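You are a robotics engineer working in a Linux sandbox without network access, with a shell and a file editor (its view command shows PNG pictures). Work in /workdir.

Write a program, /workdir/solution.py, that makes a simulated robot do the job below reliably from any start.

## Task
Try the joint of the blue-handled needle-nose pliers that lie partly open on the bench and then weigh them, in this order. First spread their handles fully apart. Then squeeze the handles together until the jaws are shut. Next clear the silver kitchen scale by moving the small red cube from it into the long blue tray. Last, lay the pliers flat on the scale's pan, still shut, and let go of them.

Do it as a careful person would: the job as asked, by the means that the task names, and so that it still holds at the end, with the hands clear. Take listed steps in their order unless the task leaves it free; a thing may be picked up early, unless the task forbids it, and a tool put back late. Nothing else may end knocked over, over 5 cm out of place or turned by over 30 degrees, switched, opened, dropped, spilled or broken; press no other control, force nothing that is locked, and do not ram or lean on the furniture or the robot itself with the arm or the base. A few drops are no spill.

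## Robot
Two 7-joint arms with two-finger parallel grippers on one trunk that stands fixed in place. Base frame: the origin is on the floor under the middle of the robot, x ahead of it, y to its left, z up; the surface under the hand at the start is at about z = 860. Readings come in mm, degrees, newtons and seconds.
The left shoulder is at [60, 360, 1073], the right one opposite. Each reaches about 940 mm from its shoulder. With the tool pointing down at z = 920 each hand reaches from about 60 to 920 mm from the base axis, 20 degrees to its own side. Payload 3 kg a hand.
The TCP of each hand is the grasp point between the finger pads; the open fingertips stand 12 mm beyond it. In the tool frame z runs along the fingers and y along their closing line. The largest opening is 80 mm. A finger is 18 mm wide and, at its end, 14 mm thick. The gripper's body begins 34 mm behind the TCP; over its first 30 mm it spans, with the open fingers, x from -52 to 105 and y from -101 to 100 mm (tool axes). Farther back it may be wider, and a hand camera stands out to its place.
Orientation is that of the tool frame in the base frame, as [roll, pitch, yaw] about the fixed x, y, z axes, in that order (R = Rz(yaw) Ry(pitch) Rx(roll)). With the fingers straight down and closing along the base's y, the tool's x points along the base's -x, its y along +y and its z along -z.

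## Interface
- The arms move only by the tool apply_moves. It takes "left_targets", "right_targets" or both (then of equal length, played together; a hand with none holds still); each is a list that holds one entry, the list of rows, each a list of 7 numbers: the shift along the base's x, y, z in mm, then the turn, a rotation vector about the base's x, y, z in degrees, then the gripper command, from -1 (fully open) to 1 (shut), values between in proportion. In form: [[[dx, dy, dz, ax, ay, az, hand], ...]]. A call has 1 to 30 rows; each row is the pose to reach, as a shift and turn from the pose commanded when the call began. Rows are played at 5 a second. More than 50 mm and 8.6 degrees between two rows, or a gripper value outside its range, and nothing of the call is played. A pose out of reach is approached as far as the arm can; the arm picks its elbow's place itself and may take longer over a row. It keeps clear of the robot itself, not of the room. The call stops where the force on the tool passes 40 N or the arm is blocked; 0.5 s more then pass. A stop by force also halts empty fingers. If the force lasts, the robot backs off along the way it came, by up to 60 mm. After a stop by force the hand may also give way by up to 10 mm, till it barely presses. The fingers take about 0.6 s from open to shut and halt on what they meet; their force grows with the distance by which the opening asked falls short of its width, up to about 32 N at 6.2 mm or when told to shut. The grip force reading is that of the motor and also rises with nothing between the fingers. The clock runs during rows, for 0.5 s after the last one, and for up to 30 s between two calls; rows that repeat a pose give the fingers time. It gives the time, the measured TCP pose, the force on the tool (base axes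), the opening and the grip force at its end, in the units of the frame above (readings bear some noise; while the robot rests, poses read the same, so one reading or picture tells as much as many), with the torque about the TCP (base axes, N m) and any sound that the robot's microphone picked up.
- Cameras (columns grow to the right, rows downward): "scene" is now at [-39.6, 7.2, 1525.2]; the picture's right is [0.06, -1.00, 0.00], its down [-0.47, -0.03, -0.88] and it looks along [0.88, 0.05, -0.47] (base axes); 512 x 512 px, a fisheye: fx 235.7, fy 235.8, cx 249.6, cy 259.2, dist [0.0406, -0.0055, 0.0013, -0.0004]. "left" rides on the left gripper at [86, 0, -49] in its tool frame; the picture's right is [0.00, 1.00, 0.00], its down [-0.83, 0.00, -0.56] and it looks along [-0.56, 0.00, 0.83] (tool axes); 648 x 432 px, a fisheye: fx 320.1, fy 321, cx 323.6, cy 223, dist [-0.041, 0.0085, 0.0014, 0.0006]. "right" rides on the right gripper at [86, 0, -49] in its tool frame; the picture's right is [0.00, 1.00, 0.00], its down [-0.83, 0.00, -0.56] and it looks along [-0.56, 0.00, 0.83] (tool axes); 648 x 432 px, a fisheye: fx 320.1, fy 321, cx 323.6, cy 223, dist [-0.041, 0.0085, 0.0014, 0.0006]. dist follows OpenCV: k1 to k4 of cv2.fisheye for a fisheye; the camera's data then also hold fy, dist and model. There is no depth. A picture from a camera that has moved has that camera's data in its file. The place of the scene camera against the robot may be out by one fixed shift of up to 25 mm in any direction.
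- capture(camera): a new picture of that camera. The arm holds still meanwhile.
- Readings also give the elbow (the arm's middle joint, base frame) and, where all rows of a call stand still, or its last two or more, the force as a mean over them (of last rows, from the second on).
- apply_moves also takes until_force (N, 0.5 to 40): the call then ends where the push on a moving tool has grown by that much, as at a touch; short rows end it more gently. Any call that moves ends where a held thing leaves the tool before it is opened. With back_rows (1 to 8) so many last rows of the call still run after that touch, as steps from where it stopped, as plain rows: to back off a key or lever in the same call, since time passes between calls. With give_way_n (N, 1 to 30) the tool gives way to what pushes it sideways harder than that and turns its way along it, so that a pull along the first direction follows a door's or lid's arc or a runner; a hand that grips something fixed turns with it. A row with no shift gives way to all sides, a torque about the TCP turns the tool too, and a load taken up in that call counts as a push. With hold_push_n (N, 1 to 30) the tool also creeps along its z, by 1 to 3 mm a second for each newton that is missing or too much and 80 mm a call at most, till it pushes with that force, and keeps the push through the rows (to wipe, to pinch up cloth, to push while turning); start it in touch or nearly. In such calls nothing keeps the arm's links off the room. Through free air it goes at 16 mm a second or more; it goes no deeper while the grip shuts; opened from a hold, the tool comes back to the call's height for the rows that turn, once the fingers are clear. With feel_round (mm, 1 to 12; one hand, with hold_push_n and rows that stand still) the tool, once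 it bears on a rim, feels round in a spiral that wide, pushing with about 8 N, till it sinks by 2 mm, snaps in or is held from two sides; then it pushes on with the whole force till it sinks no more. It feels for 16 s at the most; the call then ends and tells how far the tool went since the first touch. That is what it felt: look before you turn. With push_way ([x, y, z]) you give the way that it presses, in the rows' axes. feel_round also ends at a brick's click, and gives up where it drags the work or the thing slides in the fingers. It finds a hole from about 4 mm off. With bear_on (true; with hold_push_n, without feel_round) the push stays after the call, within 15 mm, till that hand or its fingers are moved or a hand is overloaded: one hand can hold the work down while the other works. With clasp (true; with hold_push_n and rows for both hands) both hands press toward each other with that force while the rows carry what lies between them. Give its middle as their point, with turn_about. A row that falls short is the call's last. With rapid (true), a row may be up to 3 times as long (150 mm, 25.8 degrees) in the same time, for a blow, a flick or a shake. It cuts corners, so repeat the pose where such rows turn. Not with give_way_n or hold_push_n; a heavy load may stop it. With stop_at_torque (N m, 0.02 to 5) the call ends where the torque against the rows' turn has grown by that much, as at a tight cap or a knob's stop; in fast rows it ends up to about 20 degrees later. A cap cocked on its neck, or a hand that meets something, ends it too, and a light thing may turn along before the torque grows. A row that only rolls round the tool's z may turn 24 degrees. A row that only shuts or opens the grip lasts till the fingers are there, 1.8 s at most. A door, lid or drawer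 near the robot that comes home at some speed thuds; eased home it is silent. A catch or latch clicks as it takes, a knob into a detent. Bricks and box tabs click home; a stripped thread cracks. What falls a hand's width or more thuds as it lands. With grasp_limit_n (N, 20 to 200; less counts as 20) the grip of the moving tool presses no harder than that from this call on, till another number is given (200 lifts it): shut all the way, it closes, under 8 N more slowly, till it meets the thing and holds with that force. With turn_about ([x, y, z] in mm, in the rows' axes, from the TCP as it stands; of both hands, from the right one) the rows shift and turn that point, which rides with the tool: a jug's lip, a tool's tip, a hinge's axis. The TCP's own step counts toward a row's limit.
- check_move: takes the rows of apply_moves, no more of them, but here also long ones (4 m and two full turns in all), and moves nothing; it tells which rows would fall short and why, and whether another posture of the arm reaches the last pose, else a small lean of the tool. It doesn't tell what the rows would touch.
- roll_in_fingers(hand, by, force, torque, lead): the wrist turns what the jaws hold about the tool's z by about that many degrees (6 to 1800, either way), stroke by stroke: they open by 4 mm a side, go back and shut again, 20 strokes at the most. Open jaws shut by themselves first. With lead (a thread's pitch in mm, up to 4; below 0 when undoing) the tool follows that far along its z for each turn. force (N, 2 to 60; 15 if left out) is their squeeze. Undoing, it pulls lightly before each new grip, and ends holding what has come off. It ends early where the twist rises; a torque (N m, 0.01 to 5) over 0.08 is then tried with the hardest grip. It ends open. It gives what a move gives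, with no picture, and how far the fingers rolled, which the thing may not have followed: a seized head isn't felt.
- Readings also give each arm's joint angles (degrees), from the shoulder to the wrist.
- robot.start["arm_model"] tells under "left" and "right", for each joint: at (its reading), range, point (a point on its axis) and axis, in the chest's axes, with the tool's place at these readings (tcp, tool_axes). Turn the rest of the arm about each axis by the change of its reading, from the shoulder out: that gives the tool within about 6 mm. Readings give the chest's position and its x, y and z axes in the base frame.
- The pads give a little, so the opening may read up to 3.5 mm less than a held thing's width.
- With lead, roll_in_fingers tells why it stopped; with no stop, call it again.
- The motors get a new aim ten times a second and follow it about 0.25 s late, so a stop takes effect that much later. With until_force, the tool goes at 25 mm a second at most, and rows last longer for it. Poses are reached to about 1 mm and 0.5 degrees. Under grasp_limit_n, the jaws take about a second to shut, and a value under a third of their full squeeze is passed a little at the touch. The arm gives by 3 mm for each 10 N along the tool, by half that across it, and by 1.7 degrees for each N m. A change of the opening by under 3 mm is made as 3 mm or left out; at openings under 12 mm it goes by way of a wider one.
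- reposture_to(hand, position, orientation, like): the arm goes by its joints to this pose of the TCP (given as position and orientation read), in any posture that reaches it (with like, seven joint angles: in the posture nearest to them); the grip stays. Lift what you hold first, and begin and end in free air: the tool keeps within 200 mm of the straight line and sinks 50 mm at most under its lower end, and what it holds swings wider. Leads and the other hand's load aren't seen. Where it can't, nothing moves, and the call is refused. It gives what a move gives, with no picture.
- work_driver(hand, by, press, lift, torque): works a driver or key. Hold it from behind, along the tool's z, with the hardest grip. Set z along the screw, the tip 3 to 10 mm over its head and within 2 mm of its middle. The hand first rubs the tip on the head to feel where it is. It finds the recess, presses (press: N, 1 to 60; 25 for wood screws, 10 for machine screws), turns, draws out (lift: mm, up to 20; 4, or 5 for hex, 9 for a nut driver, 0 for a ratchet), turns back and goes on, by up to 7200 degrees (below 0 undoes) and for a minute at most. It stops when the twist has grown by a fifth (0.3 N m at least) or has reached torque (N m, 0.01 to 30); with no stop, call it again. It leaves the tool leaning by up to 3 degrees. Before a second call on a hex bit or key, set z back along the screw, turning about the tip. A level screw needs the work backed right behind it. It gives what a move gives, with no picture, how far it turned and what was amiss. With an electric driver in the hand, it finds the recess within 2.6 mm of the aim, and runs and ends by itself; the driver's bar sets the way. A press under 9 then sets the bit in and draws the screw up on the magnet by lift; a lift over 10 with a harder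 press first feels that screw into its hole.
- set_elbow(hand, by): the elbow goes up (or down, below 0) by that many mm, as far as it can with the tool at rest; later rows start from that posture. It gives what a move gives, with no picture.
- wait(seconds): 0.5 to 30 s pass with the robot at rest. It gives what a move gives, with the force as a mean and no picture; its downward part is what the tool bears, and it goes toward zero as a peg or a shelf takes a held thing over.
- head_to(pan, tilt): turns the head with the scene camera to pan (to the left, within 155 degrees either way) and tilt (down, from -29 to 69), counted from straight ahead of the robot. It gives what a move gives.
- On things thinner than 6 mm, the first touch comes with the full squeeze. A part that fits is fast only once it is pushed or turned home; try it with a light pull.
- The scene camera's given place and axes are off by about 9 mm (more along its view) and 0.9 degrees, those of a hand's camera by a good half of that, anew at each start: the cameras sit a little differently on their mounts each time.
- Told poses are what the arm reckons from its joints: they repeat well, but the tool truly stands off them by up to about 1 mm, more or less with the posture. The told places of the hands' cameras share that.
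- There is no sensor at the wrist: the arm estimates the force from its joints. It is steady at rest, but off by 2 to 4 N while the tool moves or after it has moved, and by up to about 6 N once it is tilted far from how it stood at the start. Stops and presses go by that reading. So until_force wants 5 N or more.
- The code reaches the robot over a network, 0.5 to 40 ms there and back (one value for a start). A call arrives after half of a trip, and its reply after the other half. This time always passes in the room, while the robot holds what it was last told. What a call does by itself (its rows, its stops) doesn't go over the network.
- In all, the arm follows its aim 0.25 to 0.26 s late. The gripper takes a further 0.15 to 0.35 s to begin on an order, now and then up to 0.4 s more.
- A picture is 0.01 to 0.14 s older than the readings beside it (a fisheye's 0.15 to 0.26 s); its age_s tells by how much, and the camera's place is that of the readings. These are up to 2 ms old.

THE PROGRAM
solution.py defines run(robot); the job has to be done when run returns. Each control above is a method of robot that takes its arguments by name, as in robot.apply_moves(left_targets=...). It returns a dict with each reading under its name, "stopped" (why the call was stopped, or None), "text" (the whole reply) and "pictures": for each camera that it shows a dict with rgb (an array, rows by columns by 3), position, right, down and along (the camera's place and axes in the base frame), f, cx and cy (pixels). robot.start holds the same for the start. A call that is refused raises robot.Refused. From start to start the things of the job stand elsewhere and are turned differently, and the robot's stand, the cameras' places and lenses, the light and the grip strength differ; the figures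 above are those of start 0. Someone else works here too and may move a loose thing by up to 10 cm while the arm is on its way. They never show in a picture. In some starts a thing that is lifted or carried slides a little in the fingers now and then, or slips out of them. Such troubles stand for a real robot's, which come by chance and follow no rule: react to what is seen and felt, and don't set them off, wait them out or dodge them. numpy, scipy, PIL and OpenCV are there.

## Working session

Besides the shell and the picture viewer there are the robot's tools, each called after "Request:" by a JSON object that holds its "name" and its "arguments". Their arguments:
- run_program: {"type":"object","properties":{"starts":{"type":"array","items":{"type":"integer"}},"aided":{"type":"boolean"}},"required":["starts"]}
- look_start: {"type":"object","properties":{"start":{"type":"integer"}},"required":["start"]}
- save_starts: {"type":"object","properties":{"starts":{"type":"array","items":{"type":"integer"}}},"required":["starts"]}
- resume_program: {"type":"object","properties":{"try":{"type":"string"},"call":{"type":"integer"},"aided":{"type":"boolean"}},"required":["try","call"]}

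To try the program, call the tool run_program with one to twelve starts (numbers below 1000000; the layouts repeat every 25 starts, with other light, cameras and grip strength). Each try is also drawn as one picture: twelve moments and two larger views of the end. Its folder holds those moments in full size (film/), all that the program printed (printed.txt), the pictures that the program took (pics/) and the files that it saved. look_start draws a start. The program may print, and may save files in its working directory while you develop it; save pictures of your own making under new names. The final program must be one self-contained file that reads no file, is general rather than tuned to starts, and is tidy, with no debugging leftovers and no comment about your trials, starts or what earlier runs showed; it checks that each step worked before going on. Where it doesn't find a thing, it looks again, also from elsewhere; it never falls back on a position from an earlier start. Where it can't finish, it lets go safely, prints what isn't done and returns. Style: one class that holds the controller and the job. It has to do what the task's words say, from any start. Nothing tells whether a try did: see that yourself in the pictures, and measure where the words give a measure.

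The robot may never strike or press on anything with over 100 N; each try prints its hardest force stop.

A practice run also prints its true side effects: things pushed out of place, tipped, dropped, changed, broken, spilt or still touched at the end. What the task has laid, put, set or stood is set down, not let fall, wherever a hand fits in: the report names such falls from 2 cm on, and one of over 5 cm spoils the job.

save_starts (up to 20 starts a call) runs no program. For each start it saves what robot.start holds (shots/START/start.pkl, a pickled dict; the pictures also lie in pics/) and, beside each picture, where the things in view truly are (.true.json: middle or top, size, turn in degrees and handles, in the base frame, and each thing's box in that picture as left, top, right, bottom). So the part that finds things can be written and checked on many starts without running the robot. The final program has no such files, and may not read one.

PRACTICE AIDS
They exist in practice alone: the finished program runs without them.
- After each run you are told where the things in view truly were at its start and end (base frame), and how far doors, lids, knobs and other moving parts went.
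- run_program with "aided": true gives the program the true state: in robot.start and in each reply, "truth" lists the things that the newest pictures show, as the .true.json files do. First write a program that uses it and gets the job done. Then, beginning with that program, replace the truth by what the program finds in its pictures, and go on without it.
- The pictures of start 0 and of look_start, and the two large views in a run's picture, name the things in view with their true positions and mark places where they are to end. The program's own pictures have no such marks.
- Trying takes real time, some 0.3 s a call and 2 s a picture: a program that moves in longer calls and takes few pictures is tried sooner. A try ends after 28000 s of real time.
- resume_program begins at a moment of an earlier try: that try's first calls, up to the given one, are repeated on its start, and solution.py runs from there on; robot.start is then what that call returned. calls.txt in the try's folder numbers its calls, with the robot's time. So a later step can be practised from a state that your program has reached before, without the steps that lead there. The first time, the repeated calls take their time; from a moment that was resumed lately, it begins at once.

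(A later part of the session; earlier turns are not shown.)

View /tmp/a.png

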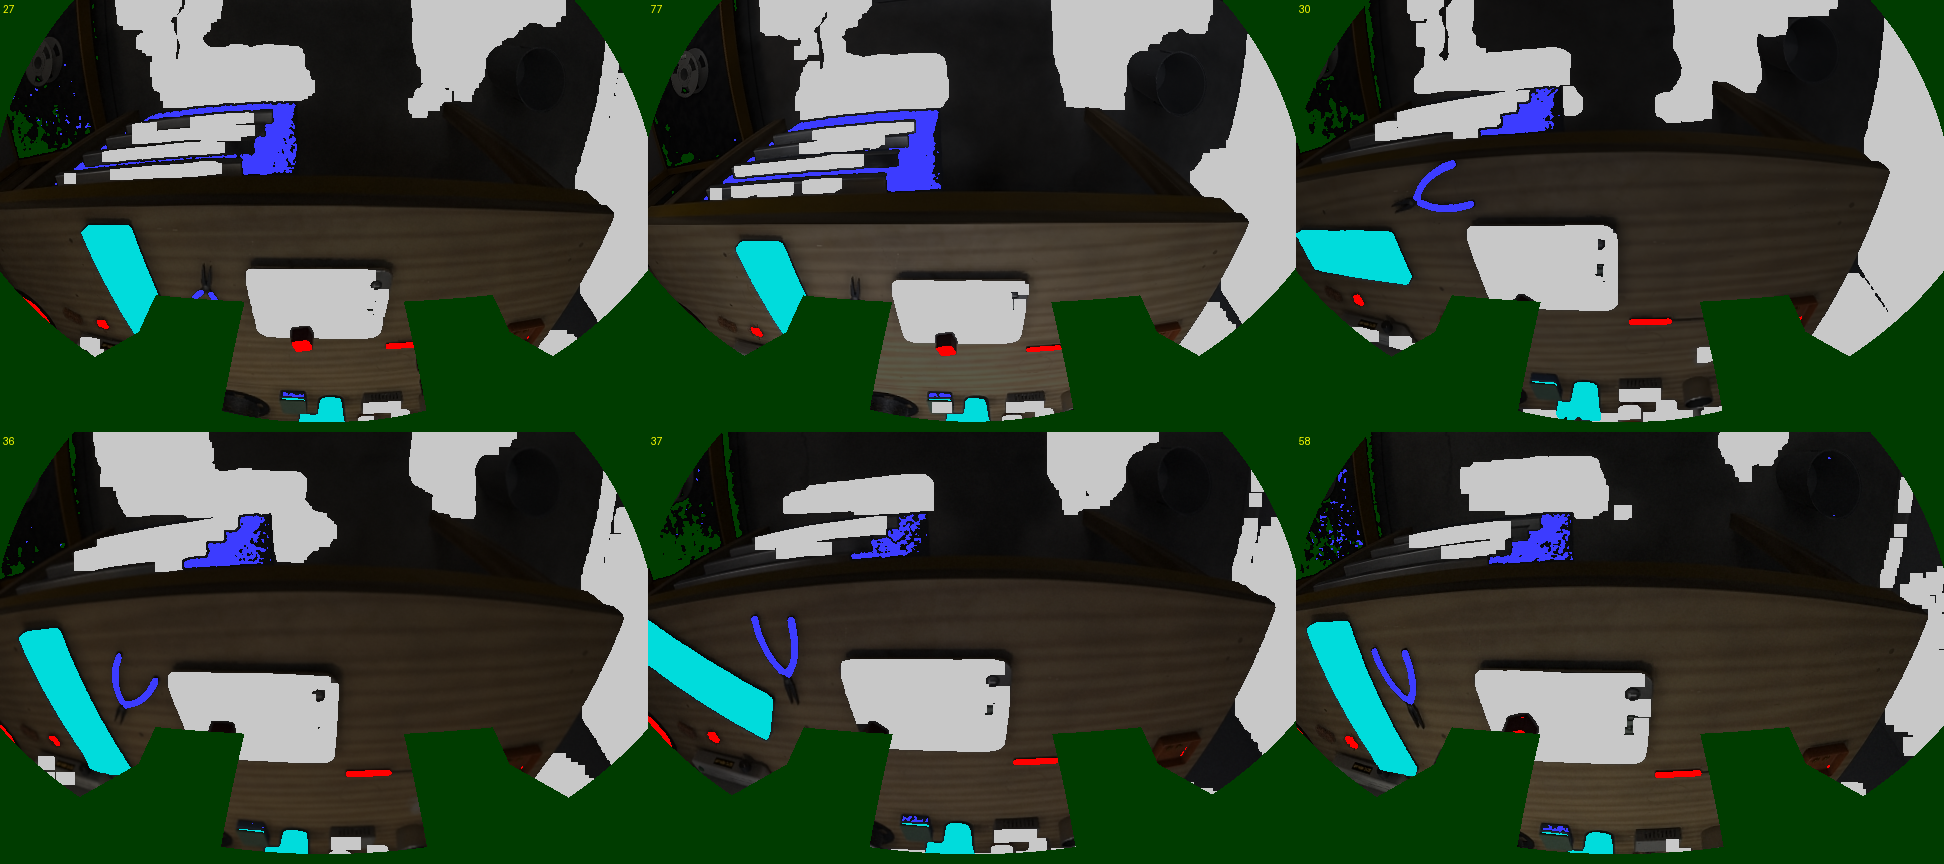

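View /tmp/b.png

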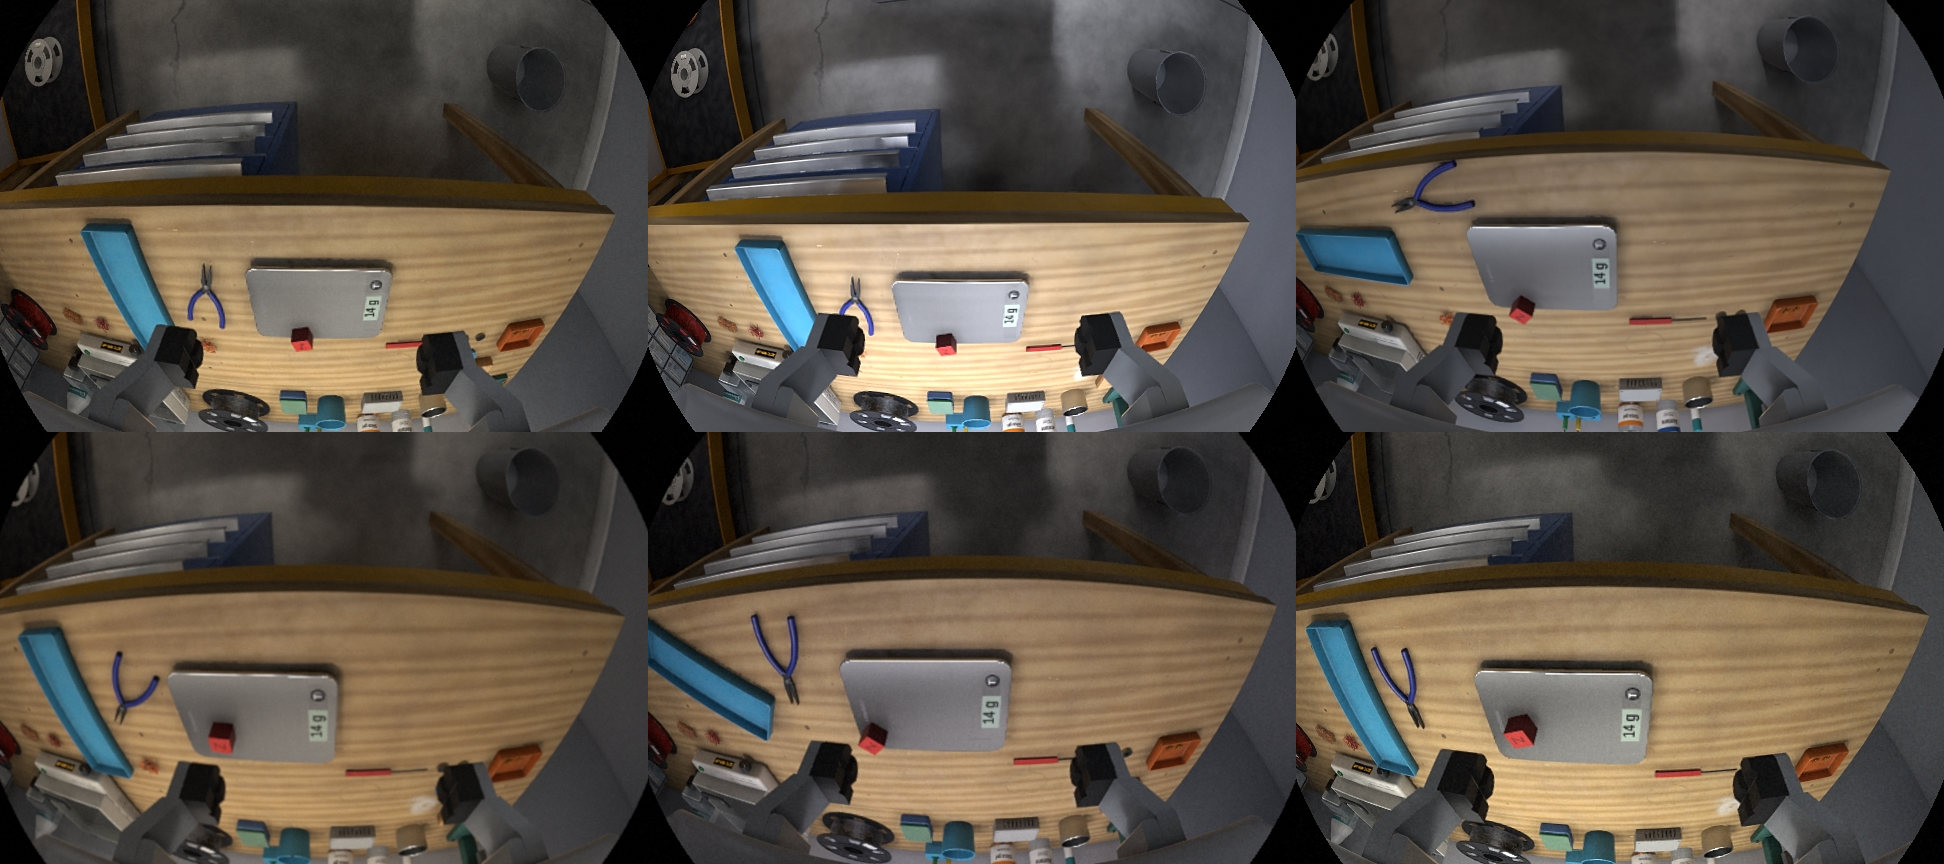

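Request:
{"name": "run_program", "arguments": {"starts": [0,1,4,5,6,13,15,18], "aided": true}}

```text
start 0: the program ran to its end; ended at 154 s after 110 calls; force stops 0; side effects: none; picture: runs/015_start0/film.png
truly, at the start (base frame, mm): pliers handle middle [715.0, 46.0, 865.0], turned to 11.6 degrees (shut 0.0, open 30.0); test cube middle [712.0, 270.0, 893.0], turned 34.0 degrees; parts tray top [720.0, -115.0, 863.0], turned 180.0 degrees; needle-nose pliers middle [736.0, 21.0, 865.0], turned -152.0 degrees; kitchen scale pan top [700.0, 212.0, 878.0], turned 180.0 degrees; kitchen scale tare button middle [645.0, 316.0, 879.0], slid to -0.0 (shut 0.0, open 2.0); kitchen scale middle [700.0, 230.0, 869.0], turned 180.0 degrees; parts tray middle [720.0, -115.0, 872.0], turned 180.0 degrees; failed print middle [830.0, -281.0, 871.0], turned 180.0 degrees; dryer dial middle [891.0, -200.0, 887.0], turned to -50.0 degrees (shut -50.0, open 50.0); hex driver middle [829.0, 430.0, 866.0], turned 180.0 degrees; fresh desiccant sachet middle [830.0, -390.0, 868.0]; failed print middle [850.0, 0.0, 871.0], turned 180.0 degrees; dryer start button middle [919.0, -370.0, 912.0], slid to -0.0 (shut 0.0, open 3.0); exhaust switch middle [637.0, -629.0, 1174.0], turned to -12.0 degrees (shut -12.0, open 12.0)
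truly, at the end (base frame, mm): pliers handle middle [681.0, 215.0, 883.0], turned to 0.0 degrees (shut 0.0, open 30.0); test cube middle [659.0, -113.0, 879.0], turned 34.0 degrees; parts tray top [720.0, -115.0, 863.0], turned 180.0 degrees; needle-nose pliers middle [706.0, 205.0, 883.0], turned -135.0 degrees; kitchen scale pan top [700.0, 212.0, 878.0], turned 180.0 degrees; meter dial middle [464.0, -755.0, 1038.0], turned to 0.0 degrees (shut -60.0, open 60.0); parts tray middle [720.0, -115.0, 872.0], turned 180.0 degrees; multimeter middle [464.0, -776.0, 1022.0], turned 178.0 degrees; failed print middle [850.0, 0.0, 871.0], turned 180.0 degrees; plain carton middle [479.0, -767.0, 971.0], turned -140.0 degrees; kitchen scale middle [700.0, 230.0, 869.0], turned 180.0 degrees; stickered carton middle [448.0, -747.0, 929.0], turned -173.0 degrees; plastic case middle [522.0, -735.0, 878.0], turned -168.0 degrees; dryer dial middle [891.0, -200.0, 887.0], turned to -50.0 degrees (shut -50.0, open 50.0)
truly, parts that move: pliers handle turns from 0 (shut) to 30 (open) degrees: 11.6 at the start, -0 to 30 on the way, 0 at the end; kitchen scale tare button slides from 0 (shut) to 2 (open) mm: -0 at the start, -0 to -0 on the way, -0 at the end; dryer dial turns from -50 (shut) to 50 (open) degrees: -50 at the start, -50 to -50 on the way, -50 at the end; dryer start button slides from 0 (shut) to 3 (open) mm: -0 at the start, -0 to -0 on the way, -0 at the end; exhaust switch turns from -12 (shut) to 12 (open) degrees: -12 at the start, -12 to -12 on the way, -12 at the end; top tool cabinet drawer slides from 0 (shut) to 375 (open) mm: 0 at the start, 0 to 0 on the way, 0 at the end; meter dial turns from -60 (shut) to 60 (open) degrees: 0 at the start, 0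 to 0 on the way, 0 at the end
  spread_handles True 23
  squeeze_handles True 50
  clear_scale True 78
  weigh_pliers True 108

start 1: the program ran to its end; ended at 169 s after 121 calls; force stops 0; side effects: none; picture: runs/015_start1/film.png
truly, at the start (base frame, mm): pliers handle middle [754.0, -19.0, 865.0], turned to 11.6 degrees (shut 0.0, open 30.0); test cube middle [838.0, 132.0, 893.0], turned -80.0 degrees; parts tray top [795.0, -221.0, 863.0], turned -178.0 degrees; needle-nose pliers middle [773.0, -47.0, 865.0], turned -156.0 degrees; kitchen scale pan top [800.0, 162.0, 878.0], turned 180.0 degrees; kitchen scale tare button middle [745.0, 266.0, 879.0], slid to -0.0 (shut 0.0, open 2.0); parts tray middle [795.0, -221.0, 872.0], turned -178.0 degrees; kitchen scale middle [800.0, 180.0, 869.0], turned 180.0 degrees
truly, at the end (base frame, mm): pliers handle middle [784.0, 167.0, 883.0], turned to 0.0 degrees (shut 0.0, open 30.0); test cube middle [677.0, -225.0, 879.0], turned -109.0 degrees; parts tray top [795.0, -221.0, 863.0], turned -178.0 degrees; needle-nose pliers middle [809.0, 157.0, 883.0], turned -135.0 degrees; kitchen scale pan top [800.0, 162.0, 878.0], turned -180.0 degrees; kitchen scale middle [800.0, 180.0, 869.0], turned -180.0 degrees; meter dial middle [564.0, -805.0, 1038.0], turned to 0.0 degrees (shut -60.0, open 60.0); kitchen scale tare button middle [745.0, 266.0, 879.0], slid to -0.0 (shut 0.0, open 2.0); parts tray middle [795.0, -221.0, 872.0], turned -178.0 degrees; multimeter middle [564.0, -826.0, 1022.0], turned 178.0 degrees
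truly, parts that move: pliers handle turns from 0 (shut) to 30 (open) degrees: 11.6 at the start, -0 to 30 on the way, 0 at the end; kitchen scale tare button slides from 0 (shut) to 2 (open) mm: -0 at the start, -0 to -0 on the way, -0 at the end; meter dial turns from -60 (shut) to 60 (open) degrees: 0 at the start, 0 to 0 on the way, 0 at the end; dryer dial turns from -50 (shut) to 50 (open) degrees: -50 at the start, -50 to -50 on the way, -50 at the end; top tool cabinet drawer slides from 0 (shut) to 375 (open) mm: 0 at the start, 0 to 0 on the way, 0 at the end; second tool cabinet drawer slides from 0 (shut) to 375 (open) mm: 0 at the start, 0 to 0 on the way, 0 at the end; dryer start button slides from 0 (shut) to 3 (open) mm: -0 at the start, -0 to -0 on the way, -0 at the end
  spread_handles True 23
  squeeze_handles True 50
  back_off False 60
  clear_scale False 60
  clear_scale True 89
  weigh_pliers True 119

start 4: the program ran to its end; ended at 191 s after 143 calls; force stops 0; side effects: none; picture: runs/015_start4/film.png
truly, at the start (base frame, mm): pliers handle middle [670.0, -52.0, 865.0], turned to 11.6 degrees (shut 0.0, open 30.0); test cube middle [688.0, 107.0, 893.0], turned 144.0 degrees; parts tray top [699.0, -239.0, 863.0], turned -15.0 degrees; needle-nose pliers middle [689.0, -80.0, 865.0], turned -156.0 degrees; kitchen scale pan top [750.0, 112.0, 878.0], turned 180.0 degrees; parts tray middle [699.0, -239.0, 872.0], turned -15.0 degrees; kitchen scale tare button middle [695.0, 216.0, 879.0], slid to -0.0 (shut 0.0, open 2.0); kitchen scale middle [750.0, 130.0, 869.0], turned 180.0 degrees; failed print middle [880.0, -381.0, 871.0], turned 180.0 degrees; dryer dial middle [941.0, -300.0, 887.0], turned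 to -50.0 degrees (shut -50.0, open 50.0); hex driver middle [879.0, 330.0, 866.0], turned 180.0 degrees; fresh desiccant sachet middle [880.0, -490.0, 868.0]; failed print middle [900.0, -100.0, 871.0], turned 180.0 degrees; ball bearing middle [880.0, 430.0, 863.0], turned 180.0 degrees; dryer start button middle [969.0, -470.0, 912.0], slid to -0.0 (shut 0.0, open 3.0); ball bearing middle [880.0, 470.0, 863.0], turned 180.0 degrees
truly, at the end (base frame, mm): pliers handle middle [734.0, 117.0, 883.0], turned to 0.0 degrees (shut 0.0, open 30.0); test cube middle [641.0, -222.0, 879.0], turned 85.0 degrees; parts tray top [699.0, -239.0, 863.0], turned -15.0 degrees; needle-nose pliers middle [759.0, 107.0, 883.0], turned -135.0 degrees; kitchen scale pan top [750.0, 112.0, 878.0], turned 180.0 degrees; kitchen scale middle [750.0, 130.0, 869.0], turned 180.0 degrees; exhaust switch middle [687.0, -729.0, 1174.0], turned to -12.0 degrees (shut -12.0, open 12.0); kitchen scale tare button middle [695.0, 216.0, 879.0], slid to -0.0 (shut 0.0, open 2.0); parts tray middle [699.0, -239.0, 872.0], turned -15.0 degrees; failed print middle [900.0, -100.0, 871.0], turned 180.0 degrees; meter dial middle [514.0, -855.0, 1038.0], turned to 0.0 degrees (shut -60.0, open 60.0)
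truly, parts that move: pliers handle turns from 0 (shut) to 30 (open) degrees: 11.6 at the start, -0 to 30 on the way, 0 at the end; kitchen scale tare button slides from 0 (shut) to 2 (open) mm: -0 at the start, -0 to -0 on the way, -0 at the end; dryer dial turns from -50 (shut) to 50 (open) degrees: -50 at the start, -50 to -50 on the way, -50 at the end; dryer start button slides from 0 (shut) to 3 (open) mm: -0 at the start, -0 to -0 on the way, -0 at the end; top tool cabinet drawer slides from 0 (shut) to 375 (open) mm: 0 at the start, 0 to 0 on the way, 0 at the end; second tool cabinet drawer slides from 0 (shut) to 375 (open) mm: 0 at the start, 0 to 0 on the way, 0 at the end; exhaust switch turns from -12 (shut) to 12 (open) degrees: -12 at the start, -12 to -12 on the way, -12 at the end; meter dial turns from -60 (shut) to 60 (open) degrees: 0 at the start, 0 to 0 on the way, 0 at the end
  spread_handles True 23
  squeeze_handles True 50
  clear_scale True 76
  back_off False 86
  weigh_pliers False 88
  move_pliers_aside None 111
  weigh_pliers True 141

start 5: the program ran to its end; ended at 201 s after 143 calls; force stops 0; side effects: none; picture: runs/015_start5/film.png
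truly, at the start (base frame, mm): pliers handle middle [636.0, 75.0, 865.0], turned to 11.6 degrees (shut 0.0, open 30.0); test cube middle [820.0, 184.0, 893.0], turned 48.0 degrees; parts tray top [735.0, -210.0, 863.0], turned 89.0 degrees; needle-nose pliers middle [607.0, 58.0, 865.0], turned 109.0 degrees; kitchen scale pan top [750.0, 212.0, 878.0], turned 180.0 degrees; parts tray middle [735.0, -210.0, 872.0], turned 89.0 degrees; kitchen scale tare button middle [695.0, 316.0, 879.0], slid to -0.0 (shut 0.0, open 2.0); failed print middle [880.0, -281.0, 871.0], turned 180.0 degrees; kitchen scale middle [750.0, 230.0, 869.0], turned 180.0 degrees; dryer dial middle [941.0, -200.0, 887.0], turned to -50.0 degrees (shut -50.0, open 50.0); failed print middle [900.0, 0.0, 871.0], turned 180.0 degrees; fresh desiccant sachet middle [880.0, -390.0, 868.0]
truly, at the end (base frame, mm): pliers handle middle [765.0, 208.0, 883.0], turned to 0.0 degrees (shut 0.0, open 30.0); test cube middle [736.0, -153.0, 879.0], turned 53.0 degrees; parts tray top [735.0, -210.0, 863.0], turned 89.0 degrees; needle-nose pliers middle [741.0, 218.0, 883.0], turned 45.0 degrees; kitchen scale pan top [750.0, 212.0, 878.0], turned 180.0 degrees; meter dial middle [514.0, -755.0, 1038.0], turned to 0.0 degrees (shut -60.0, open 60.0); multimeter middle [514.0, -776.0, 1022.0], turned 178.0 degrees; parts tray middle [735.0, -210.0, 872.0], turned 89.0 degrees; plain carton middle [529.0, -767.0, 971.0], turned -140.0 degrees; stickered carton middle [498.0, -747.0, 929.0], turned -173.0 degrees; kitchen scale middle [750.0, 230.0, 869.0], turned 180.0 degrees; failed print middle [900.0, 0.0, 871.0], turned 180.0 degrees; quick start booklet middle [447.0, -779.0, 906.0], turned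 -168.0 degrees
truly, parts that move: pliers handle turns from 0 (shut) to 30 (open) degrees: 11.6 at the start, -0 to 30 on the way, 0 at the end; kitchen scale tare button slides from 0 (shut) to 2 (open) mm: -0 at the start, -0 to -0 on the way, -0 at the end; dryer dial turns from -50 (shut) to 50 (open) degrees: -50 at the start, -50 to -50 on the way, -50 at the end; exhaust switch turns from -12 (shut) to 12 (open) degrees: -12 at the start, -12 to -12 on the way, -12 at the end; top tool cabinet drawer slides from 0 (shut) to 375 (open) mm: 0 at the start, 0 to 0 on the way, 0 at the end; dryer lid turns from 0 (shut) to 100 (open) degrees: -0 at the start, -0 to -0 on the way, -0 at the end; dryer start button slides from 0 (shut) to 3 (open) mm: -0 at the start, -0 to -0 on the way, -0 at the end; meter dial turns from -60 (shut) to 60 (open) degrees: 0 at the start, 0 to 0 on the way, 0 at the end
  move_pliers_aside None 28
  spread_handles True 44
  squeeze_handles True 71
  back_off False 81
  clear_scale False 81
  clear_scale True 108
  weigh_pliers True 141

start 6: the program ran to its end; ended at 155 s after 110 calls; force stops 0; side effects: none; picture: runs/015_start6/film.png
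truly, at the start (base frame, mm): pliers handle middle [659.0, -35.0, 865.0], turned to 11.6 degrees (shut 0.0, open 30.0); test cube middle [778.0, 238.0, 893.0], turned 166.0 degrees; parts tray top [770.0, -165.0, 863.0], turned 180.0 degrees; needle-nose pliers middle [663.0, -2.0, 865.0], turned -18.0 degrees; kitchen scale pan top [750.0, 162.0, 878.0], turned 180.0 degrees; kitchen scale tare button middle [695.0, 266.0, 879.0], slid to -0.0 (shut 0.0, open 2.0); kitchen scale middle [750.0, 180.0, 869.0], turned 180.0 degrees; parts tray middle [770.0, -165.0, 872.0], turned 180.0 degrees; hex driver middle [879.0, 380.0, 866.0], turned 180.0 degrees; failed print middle [880.0, -331.0, 871.0], turned 180.0 degrees; dryer dial middle [941.0, -250.0, 887.0], turned to -50.0 degrees (shut -50.0, open 50.0)
truly, at the end (base frame, mm): pliers handle middle [766.0, 158.0, 883.0], turned to 0.0 degrees (shut 0.0, open 30.0); test cube middle [711.0, -165.0, 879.0], turned 106.0 degrees; parts tray top [770.0, -165.0, 863.0], turned 180.0 degrees; needle-nose pliers middle [741.0, 168.0, 883.0], turned 45.0 degrees; kitchen scale pan top [750.0, 162.0, 878.0], turned 180.0 degrees; kitchen scale middle [750.0, 180.0, 869.0], turned 180.0 degrees; parts tray middle [770.0, -165.0, 872.0], turned 180.0 degrees; meter dial middle [514.0, -805.0, 1038.0], turned to 0.0 degrees (shut -60.0, open 60.0); kitchen scale tare button middle [695.0, 266.0, 879.0], slid to -0.0 (shut 0.0, open 2.0); failed print middle [900.0, -50.0, 871.0], turned 180.0 degrees; multimeter middle [514.0, -826.0, 1022.0], turned 178.0 degrees; plain carton middle [529.0, -817.0, 971.0], turned -140.0 degrees
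truly, parts that move: pliers handle turns from 0 (shut) to 30 (open) degrees: 11.6 at the start, 0 to 30 on the way, 0 at the end; kitchen scale tare button slides from 0 (shut) to 2 (open) mm: -0 at the start, -0 to -0 on the way, -0 at the end; dryer dial turns from -50 (shut) to 50 (open) degrees: -50 at the start, -50 to -50 on the way, -50 at the end; exhaust switch turns from -12 (shut) to 12 (open) degrees: -12 at the start, -12 to -12 on the way, -12 at the end; bay light switch turns from -12 (shut) to 12 (open) degrees: 12 at the start, 12 to 12 on the way, 12 at the end; meter dial turns from -60 (shut) to 60 (open) degrees: 0 at the start, 0 to 0 on the way, 0 at the end; top tool cabinet drawer slides from 0 (shut) to 375 (open) mm: 0 at the start, 0 to 0 on the way, 0 at the end; dryer start button slides from 0 (shut) to 3 (open) mm: -0 at the start, -0 to -0 on the way, -0 at the end
  spread_handles True 23
  squeeze_handles True 50
  clear_scale True 78
  weigh_pliers True 108

start 13: the program ran to its end; ended at 151 s after 107 calls; force stops 0; side effects: none; picture: runs/015_start13/film.png
truly, at the start (base frame, mm): pliers handle middle [734.0, -70.0, 865.0], turned to 11.6 degrees (shut 0.0, open 30.0); test cube middle [691.0, 139.0, 893.0], turned -92.0 degrees; parts tray top [721.0, -226.0, 863.0], turned 12.0 degrees; needle-nose pliers middle [728.0, -36.0, 865.0], turned -2.0 degrees; kitchen scale pan top [750.0, 112.0, 878.0], turned -180.0 degrees; parts tray middle [721.0, -226.0, 872.0], turned 12.0 degrees; kitchen scale tare button middle [695.0, 216.0, 879.0], slid to -0.0 (shut 0.0, open 2.0); kitchen scale middle [750.0, 130.0, 869.0], turned -180.0 degrees; failed print middle [881.0, -380.0, 871.0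], turned -180.0 degrees; dryer dial middle [941.0, -300.0, 887.0], turned to -50.0 degrees (shut -50.0, open 50.0)
truly, at the end (base frame, mm): pliers handle middle [768.0, 108.0, 883.0], turned to 0.0 degrees (shut 0.0, open 30.0); test cube middle [657.0, -236.0, 879.0], turned -152.0 degrees; parts tray top [721.0, -226.0, 863.0], turned 12.0 degrees; needle-nose pliers middle [743.0, 119.0, 883.0], turned 45.0 degrees; kitchen scale pan top [750.0, 112.0, 878.0], turned -180.0 degrees; kitchen scale middle [750.0, 130.0, 869.0], turned -180.0 degrees; exhaust switch middle [687.0, -729.0, 1174.0], turned to -12.0 degrees (shut -12.0, open 12.0); kitchen scale tare button middle [695.0, 216.0, 879.0], slid to -0.0 (shut 0.0, open 2.0); parts tray middle [721.0, -226.0, 872.0], turned 12.0 degrees; failed print middle [900.0, -100.0, 871.0], turned 180.0 degrees; meter dial middle [514.0, -855.0, 1038.0], turned to 0.0 degrees (shut -60.0, open 60.0)
truly, parts that move: pliers handle turns from 0 (shut) to 30 (open) degrees: 11.6 at the start, -0 to 30 on the way, 0 at the end; kitchen scale tare button slides from 0 (shut) to 2 (open) mm: -0 at the start, -0 to -0 on the way, -0 at the end; dryer dial turns from -50 (shut) to 50 (open) degrees: -50 at the start, -50 to -50 on the way, -50 at the end; exhaust switch turns from -12 (shut) to 12 (open) degrees: -12 at the start, -12 to -12 on the way, -12 at the end; meter dial turns from -60 (shut) to 60 (open) degrees: 0 at the start, 0 to 0 on the way, 0 at the end; top tool cabinet drawer slides from 0 (shut) to 375 (open) mm: 0 at the start, 0 to 0 on the way, 0 at the end; dryer start button slides from 0 (shut) to 3 (open) mm: -0 at the start, -0 to -0 on the way, -0 at the end; second tool cabinet drawer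 slides from 0 (shut) to 375 (open) mm: 0 at the start, 0 to 0 on the way, 0 at the end
  spread_handles True 23
  squeeze_handles True 50
  clear_scale True 77
  weigh_pliers True 105

start 15: the program ran to its end; ended at 187 s after 140 calls; force stops 0; side effects: none; picture: runs/015_start15/film.png
truly, at the start (base frame, mm): pliers handle middle [640.0, -2.0, 865.0], turned to 11.6 degrees (shut 0.0, open 30.0); test cube middle [798.0, 175.0, 893.0], turned -96.0 degrees; parts tray top [711.0, -188.0, 863.0], turned -15.0 degrees; needle-nose pliers middle [649.0, -35.0, 865.0], turned -175.0 degrees; kitchen scale pan top [750.0, 162.0, 878.0], turned -180.0 degrees; kitchen scale tare button middle [695.0, 266.0, 879.0], slid to -0.0 (shut 0.0, open 2.0); parts tray middle [711.0, -188.0, 872.0], turned -15.0 degrees; kitchen scale middle [750.0, 180.0, 869.0], turned -180.0 degrees; failed print middle [881.0, -330.0, 871.0], turned -180.0 degrees; fresh desiccant sachet middle [880.0, -440.0, 868.0]; dryer dial middle [941.0, -250.0, 887.0], turned to -50.0 degrees (shut -50.0, open 50.0); hex driver middle [878.0, 380.0, 866.0], turned 180.0 degrees; dryer start button middle [969.0, -420.0, 912.0], slid to -0.0 (shut 0.0, open 3.0); failed print middle [900.0, -50.0, 871.0], turned 180.0 degrees
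truly, at the end (base frame, mm): pliers handle middle [734.0, 165.0, 883.0], turned to 0.0 degrees (shut 0.0, open 30.0); test cube middle [704.0, -189.0, 879.0], turned -157.0 degrees; parts tray top [711.0, -188.0, 863.0], turned -15.0 degrees; needle-nose pliers middle [759.0, 155.0, 883.0], turned -135.0 degrees; kitchen scale pan top [750.0, 162.0, 878.0], turned -180.0 degrees; kitchen scale middle [750.0, 180.0, 869.0], turned -180.0 degrees; parts tray middle [711.0, -188.0, 872.0], turned -15.0 degrees; meter dial middle [514.0, -805.0, 1038.0], turned to 0.0 degrees (shut -60.0, open 60.0); kitchen scale tare button middle [695.0, 266.0, 879.0], slid to -0.0 (shut 0.0, open 2.0); failed print middle [900.0, -50.0, 871.0], turned 180.0 degrees; multimeter middle [515.0, -826.0, 1022.0], turned 178.0 degrees; plain carton middle [529.0, -817.0, 971.0], turned -140.0 degrees
truly, parts that move: pliers handle turns from 0 (shut) to 30 (open) degrees: 11.6 at the start, -0 to 30 on the way, 0 at the end; kitchen scale tare button slides from 0 (shut) to 2 (open) mm: -0 at the start, -0 to -0 on the way, -0 at the end; dryer dial turns from -50 (shut) to 50 (open) degrees: -50 at the start, -50 to -50 on the way, -50 at the end; dryer start button slides from 0 (shut) to 3 (open) mm: -0 at the start, -0 to -0 on the way, -0 at the end; top tool cabinet drawer slides from 0 (shut) to 375 (open) mm: 0 at the start, 0 to 0 on the way, 0 at the end; second tool cabinet drawer slides from 0 (shut) to 375 (open) mm: 0 at the start, 0 to 0 on the way, 0 at the end; dryer lid turns from 0 (shut) to 100 (open) degrees: -0 at the start, -0 to -0 on the way, -0 at the end; meter dial turns from -60 (shut) to 60 (open) degrees: 0 at the start, 0 to 0 on the way, 0 at the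 end
  back_off False 17
  spread_handles False 17
  move_pliers_aside None 38
  spread_handles True 54
  squeeze_handles True 81
  clear_scale True 108
  weigh_pliers True 138

start 18: the program ran to its end; ended at 173 s after 119 calls; force stops 0; side effects: none; picture: runs/015_start18/film.png
truly, at the start (base frame, mm): pliers handle middle [659.0, -57.0, 865.0], turned to 11.6 degrees (shut 0.0, open 30.0); test cube middle [730.0, 65.0, 893.0], turned 161.0 degrees; parts tray top [770.0, -215.0, 863.0], turned 180.0 degrees; needle-nose pliers middle [689.0, -73.0, 865.0], turned -131.0 degrees; kitchen scale pan top [750.0, 112.0, 878.0], turned 180.0 degrees; kitchen scale tare button middle [695.0, 216.0, 879.0], slid to -0.0 (shut 0.0, open 2.0); kitchen scale middle [750.0, 130.0, 869.0], turned 180.0 degrees; hex driver middle [879.0, 330.0, 866.0], turned 180.0 degrees; parts tray middle [770.0, -215.0, 872.0], turned 180.0 degrees; ball bearing middle [880.0, 430.0, 863.0], turned 180.0 degrees; ball bearing middle [880.0, 470.0, 863.0], turned 180.0 degrees
truly, at the end (base frame, mm): pliers handle middle [728.0, 115.0, 883.0], turned to 0.0 degrees (shut 0.0, open 30.0); test cube middle [736.0, -210.0, 879.0], turned 136.0 degrees; parts tray top [770.0, -215.0, 863.0], turned 180.0 degrees; needle-nose pliers middle [753.0, 105.0, 883.0], turned -135.0 degrees; kitchen scale pan top [750.0, 112.0, 878.0], turned 180.0 degrees; kitchen scale middle [750.0, 130.0, 869.0], turned 180.0 degrees; kitchen scale tare button middle [695.0, 216.0, 879.0], slid to -0.0 (shut 0.0, open 2.0); parts tray middle [770.0, -215.0, 872.0], turned 180.0 degrees; failed print middle [900.0, -100.0, 871.0], turned 180.0 degrees; meter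 dial middle [514.0, -855.0, 1038.0], turned to 0.0 degrees (shut -60.0, open 60.0)
truly, parts that move: pliers handle turns from 0 (shut) to 30 (open) degrees: 11.6 at the start, -0 to 30 on the way, 0 at the end; kitchen scale tare button slides from 0 (shut) to 2 (open) mm: -0 at the start, -0 to -0 on the way, -0 at the end; bay light switch turns from -12 (shut) to 12 (open) degrees: 12 at the start, 12 to 12 on the way, 12 at the end; dryer dial turns from -50 (shut) to 50 (open) degrees: -50 at the start, -50 to -50 on the way, -50 at the end; top tool cabinet drawer slides from 0 (shut) to 375 (open) mm: 0 at the start, 0 to 0 on the way, 0 at the end; second tool cabinet drawer slides from 0 (shut) to 375 (open) mm: 0 at the start, 0 to 0 on the way, 0 at the end; dryer start button slides from 0 (shut) to 3 (open) mm: -0 at the start, -0 to -0 on the way, -0 at the end; dryer lid turns from 0 (shut) to 100 (open) degrees: -0 at the start, -0 to -0 on the way, -0 at the end
  spread_handles True 23
  squeeze_handles True 50
  back_off False 60
  clear_scale False 60
  clear_scale True 87
  weigh_pliers True 117
```

View /workdir/runs/015_start4/film.png

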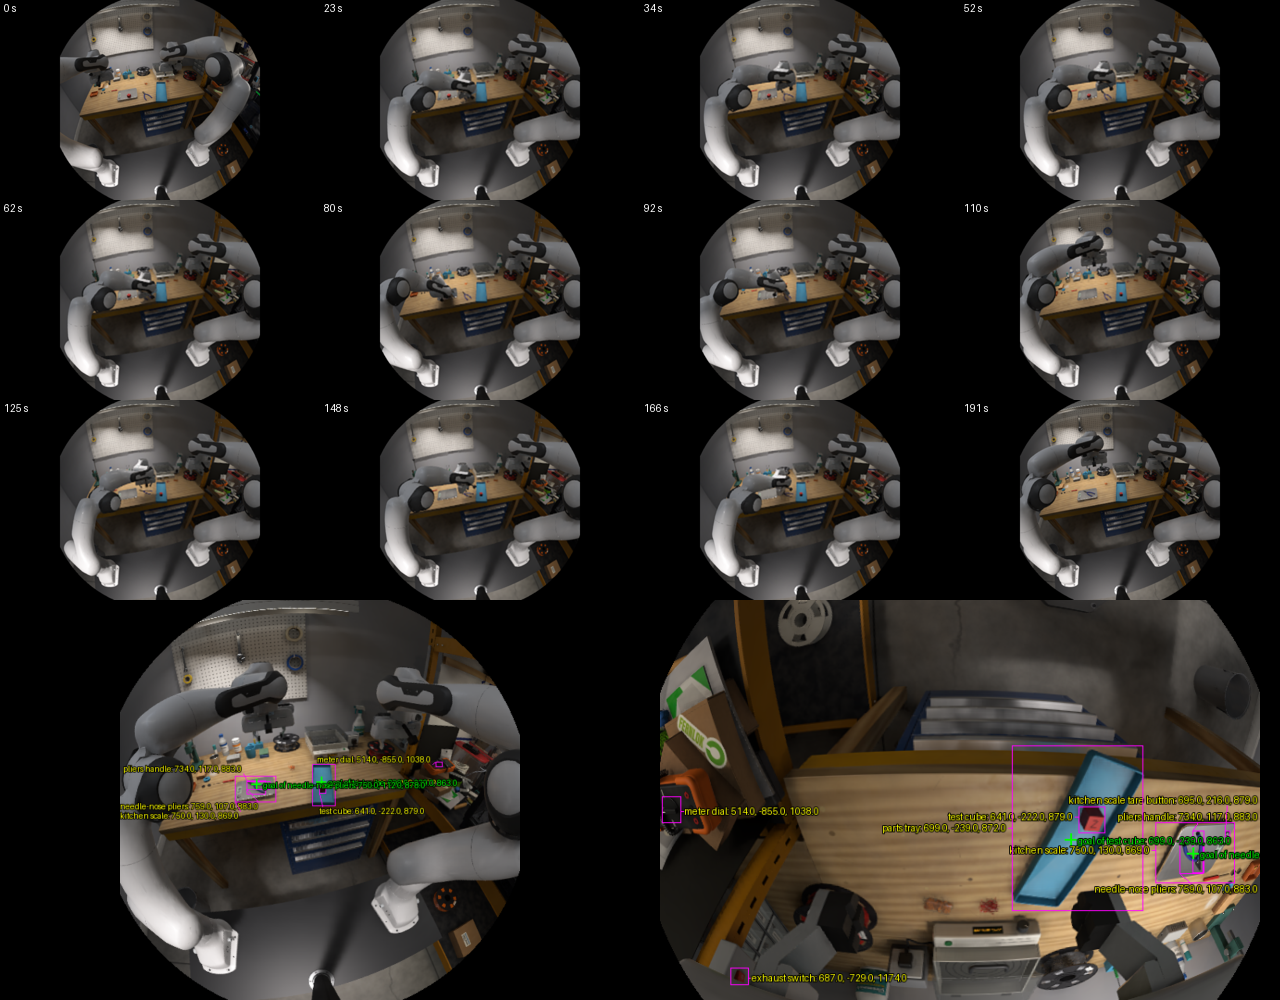

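```bash
cd /workdir && python dev/carries.py '015_*'; ls runs; ls runs/015_start4; sed -n 1,5p runs/015_start4/calls.txt | cut -c1-200; for s in 1 4 5 15 18; do echo == $s; grep -n -B6 '> back_off' runs/015_start$s/trace.txt | cut -c1-260 | tail -8; done
```

```text
015_start0 C w29.9 #60-74 
015_start1 C w30.1 #70-85 
015_start1 P w55.8 #99-113 
015_start13 C w29.9 #60-73 
015_start13 P w14.8 #87-99 
015_start15 P w10.4 #26-32 28:0,-4,4°,0.0 30:1,-3,4°,0.0
015_start15 C w29.9 #91-104 
015_start18 C w30.1 #70-82 
015_start18 P w14.7 #96-111 
015_start4 C w30.0 #60-72 
015_start4 P w10.1 #97-105 
015_start5 P w10.1 #16-22 
015_start5 C w30.0 #91-104 
015_start5 P w14.7 #117-135 125:1,-0,5°,0.0 127:0,-0,5°,0.0 128:1,-1,4°,0.0 130:1,-0,5°,0.0 132:1,-1,4°,0.0
015_start6 C w30.0 #60-74 
015_start6 P w14.5 #87-102 
002_start0
003_start0
004_start0
005_start0
006_start1
006_start2
006_start3
006_start4
006_start5
006_start6
007_start4
008_start4
009_start2
009_start3
009_start4
009_start5
010_start10
010_start16
010_start17
010_start2
010_start3
010_start7
011_start10
011_start11
011_start12
011_start14
011_start19
011_start3
011_start8
011_start9
015_start0
015_start1
015_start13
015_start15
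015_start18
015_start4
015_start5
015_start6
calls.txt
film
film.png
pics
printed.txt
solution.py
trace.txt
views.pkl
1 2.4 s apply_moves
2 5.0 s apply_moves
3 5.0 s capture
4 9.7 s apply_moves
5 9.7 s capture
== 1
100-  plan cube_plans 3.6s cost 134.4 grasp [835.2 131.5 899.   10.6  20.    0. ] op 58 w 30.0 goal [ 675.9 -223.7  863.6  -19.4] rel [ 673.9 -223.   879.5  -19.4   20.     0. ]
101-> transfer ['cube']
102-> take ['cube']
103-   #55 t78.4 3r [835.0, 130.8, 959.5] [179.7, 20.1, -169.7] F[0.3, 0.9, -0.9] op57.8 gf0.0   P[ 798.  -23.  860. -160.   -0.    0.    0.] C[837. 189. 878. -79.]
104-   #56 t81.3 12r [835.4, 130.6, 929.1] [-179.8, 20.1, -169.0] F[-1.3, 1.3, -1.0] op57.8 gf0.1   P[ 798.  -23.  860. -160.   -0.    0.    0.] C[837. 198. 878. -79.]
105-  gone cube True 0.96/0.00
106:> back_off []
== 4
149-  plan weighing_plans 0.2s cost 2.5 grasp [707.9 -56.9 872.9 380.2   0.    0. ] op 36 w 14.5 goal [774.  141.3 877.4 225.2   0.    0.    0. ] rel [771.2 138.4 890.9 405.2   0.    0. ]
150-> transfer ['pliers']
151-> take ['pliers']
152-   #81 t114.3 3r [707.5, -56.2, 933.1] [-179.8, -0.1, -159.8] F[-2.1, 0.5, -0.4] op35.9 gf0.0   P[ 767.   -44.   860.  -123.     3.9    0.     0. ] C[ 641. -222.  864.   85.]
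153-   #82 t117.2 12r [708.3, -57.2, 903.0] [179.8, 0.2, -159.8] F[-0.6, 0.6, 0.3] op35.9 gf0.0   P[ 767.   -44.   860.  -123.     3.9    0.     0. ] C[ 641. -222.  864.   85.]
154-  gone pliers True 0.97/-0.01
155:> back_off []
== 5
140-  plan cube_plans 2.6s cost 55.4 grasp [816.6 187.7 898.6 -40.9  20.    0. ] op 58 w 30.0 goal [ 732.6 -150.5  863.2  -40.9] rel [ 731.1 -149.1  879.1  -40.9   20.     0. ]
141-> transfer ['cube']
142-> take ['cube']
143-   #76 t106.5 3r [816.6, 187.8, 958.8] [-179.9, 19.9, 139.1] F[0.5, -0.3, 1.2] op57.9 gf0.0   P[639.  -8. 860.  89.  -0.   0.   0.] C[747. 198. 878.  52.]
144-   #77 t109.4 12r [816.4, 187.5, 929.3] [-179.9, 19.9, 139.1] F[2.9, -1.1, 3.2] op57.9 gf0.0   P[639.  -8. 860.  89.  -0.   0.   0.] C[747. 198. 878.  52.]
145-  gone cube True 1.00/0.00
146:> back_off []
== 15
30-  pliers 1 True [682.3 -22.  860.  178.5  11.8  -0.   -0. ] err [ 1.3 -1.   0.  -0.7  0.2 -0.  -0. ] 1.00/1.00
31-  gone scale False 0.27/0.99
32-  plan spread_plans 0.2s cost 0.0 grasp [595.4 -19.7 873.5 358.5   0.    0. ] op 0 w None goal None rel None
33-   #12 t16.9 2r [595.0, -20.1, 933.2] [179.9, -0.1, 178.3] F[1.2, -0.2, -0.4] op0.0 gf15.6   P[ 723.    32.   860.  -137.8   11.6    0.     0. ] C[798. 175. 878. -96.]
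34-   #13 t19.6 11r [595.2, -19.5, 903.8] [179.9, -0.1, 178.3] F[0.9, 0.2, 0.8] op0.0 gf15.6   P[ 723.    32.   860.  -137.8   11.6    0.     0. ] C[798. 175. 878. -96.]
35-  gone pliers True 0.33/0.00
36:> back_off []
== 18
110-  plan cube_plans 5.0s cost 101.9 grasp [726.8  66.2 898.9 -19.   20.    0. ] op 58 w 30.0 goal [ 681.5 -214.8  863.5  -49. ] rel [ 680.2 -213.3  879.4  -49.    20.     0. ]
111-> transfer ['cube']
112-> take ['cube']
113-   #55 t76.9 3r [727.2, 66.1, 959.4] [-179.9, 19.9, 161.4] F[-1.4, -1.6, 1.6] op57.7 gf0.0   P[ 701.  -41.  860. -135.    0.    0.    0.] C[787.  96. 878. 164.]
114-   #56 t79.9 12r [726.9, 66.2, 928.3] [-179.9, 19.8, 160.9] F[-1.5, -1.1, 0.6] op57.7 gf0.1   P[ 701.  -41.  860. -135.    0.    0.    0.] C[797. 102. 878. 165.]
115-  gone cube True 1.00/-0.00
116:> back_off []
```

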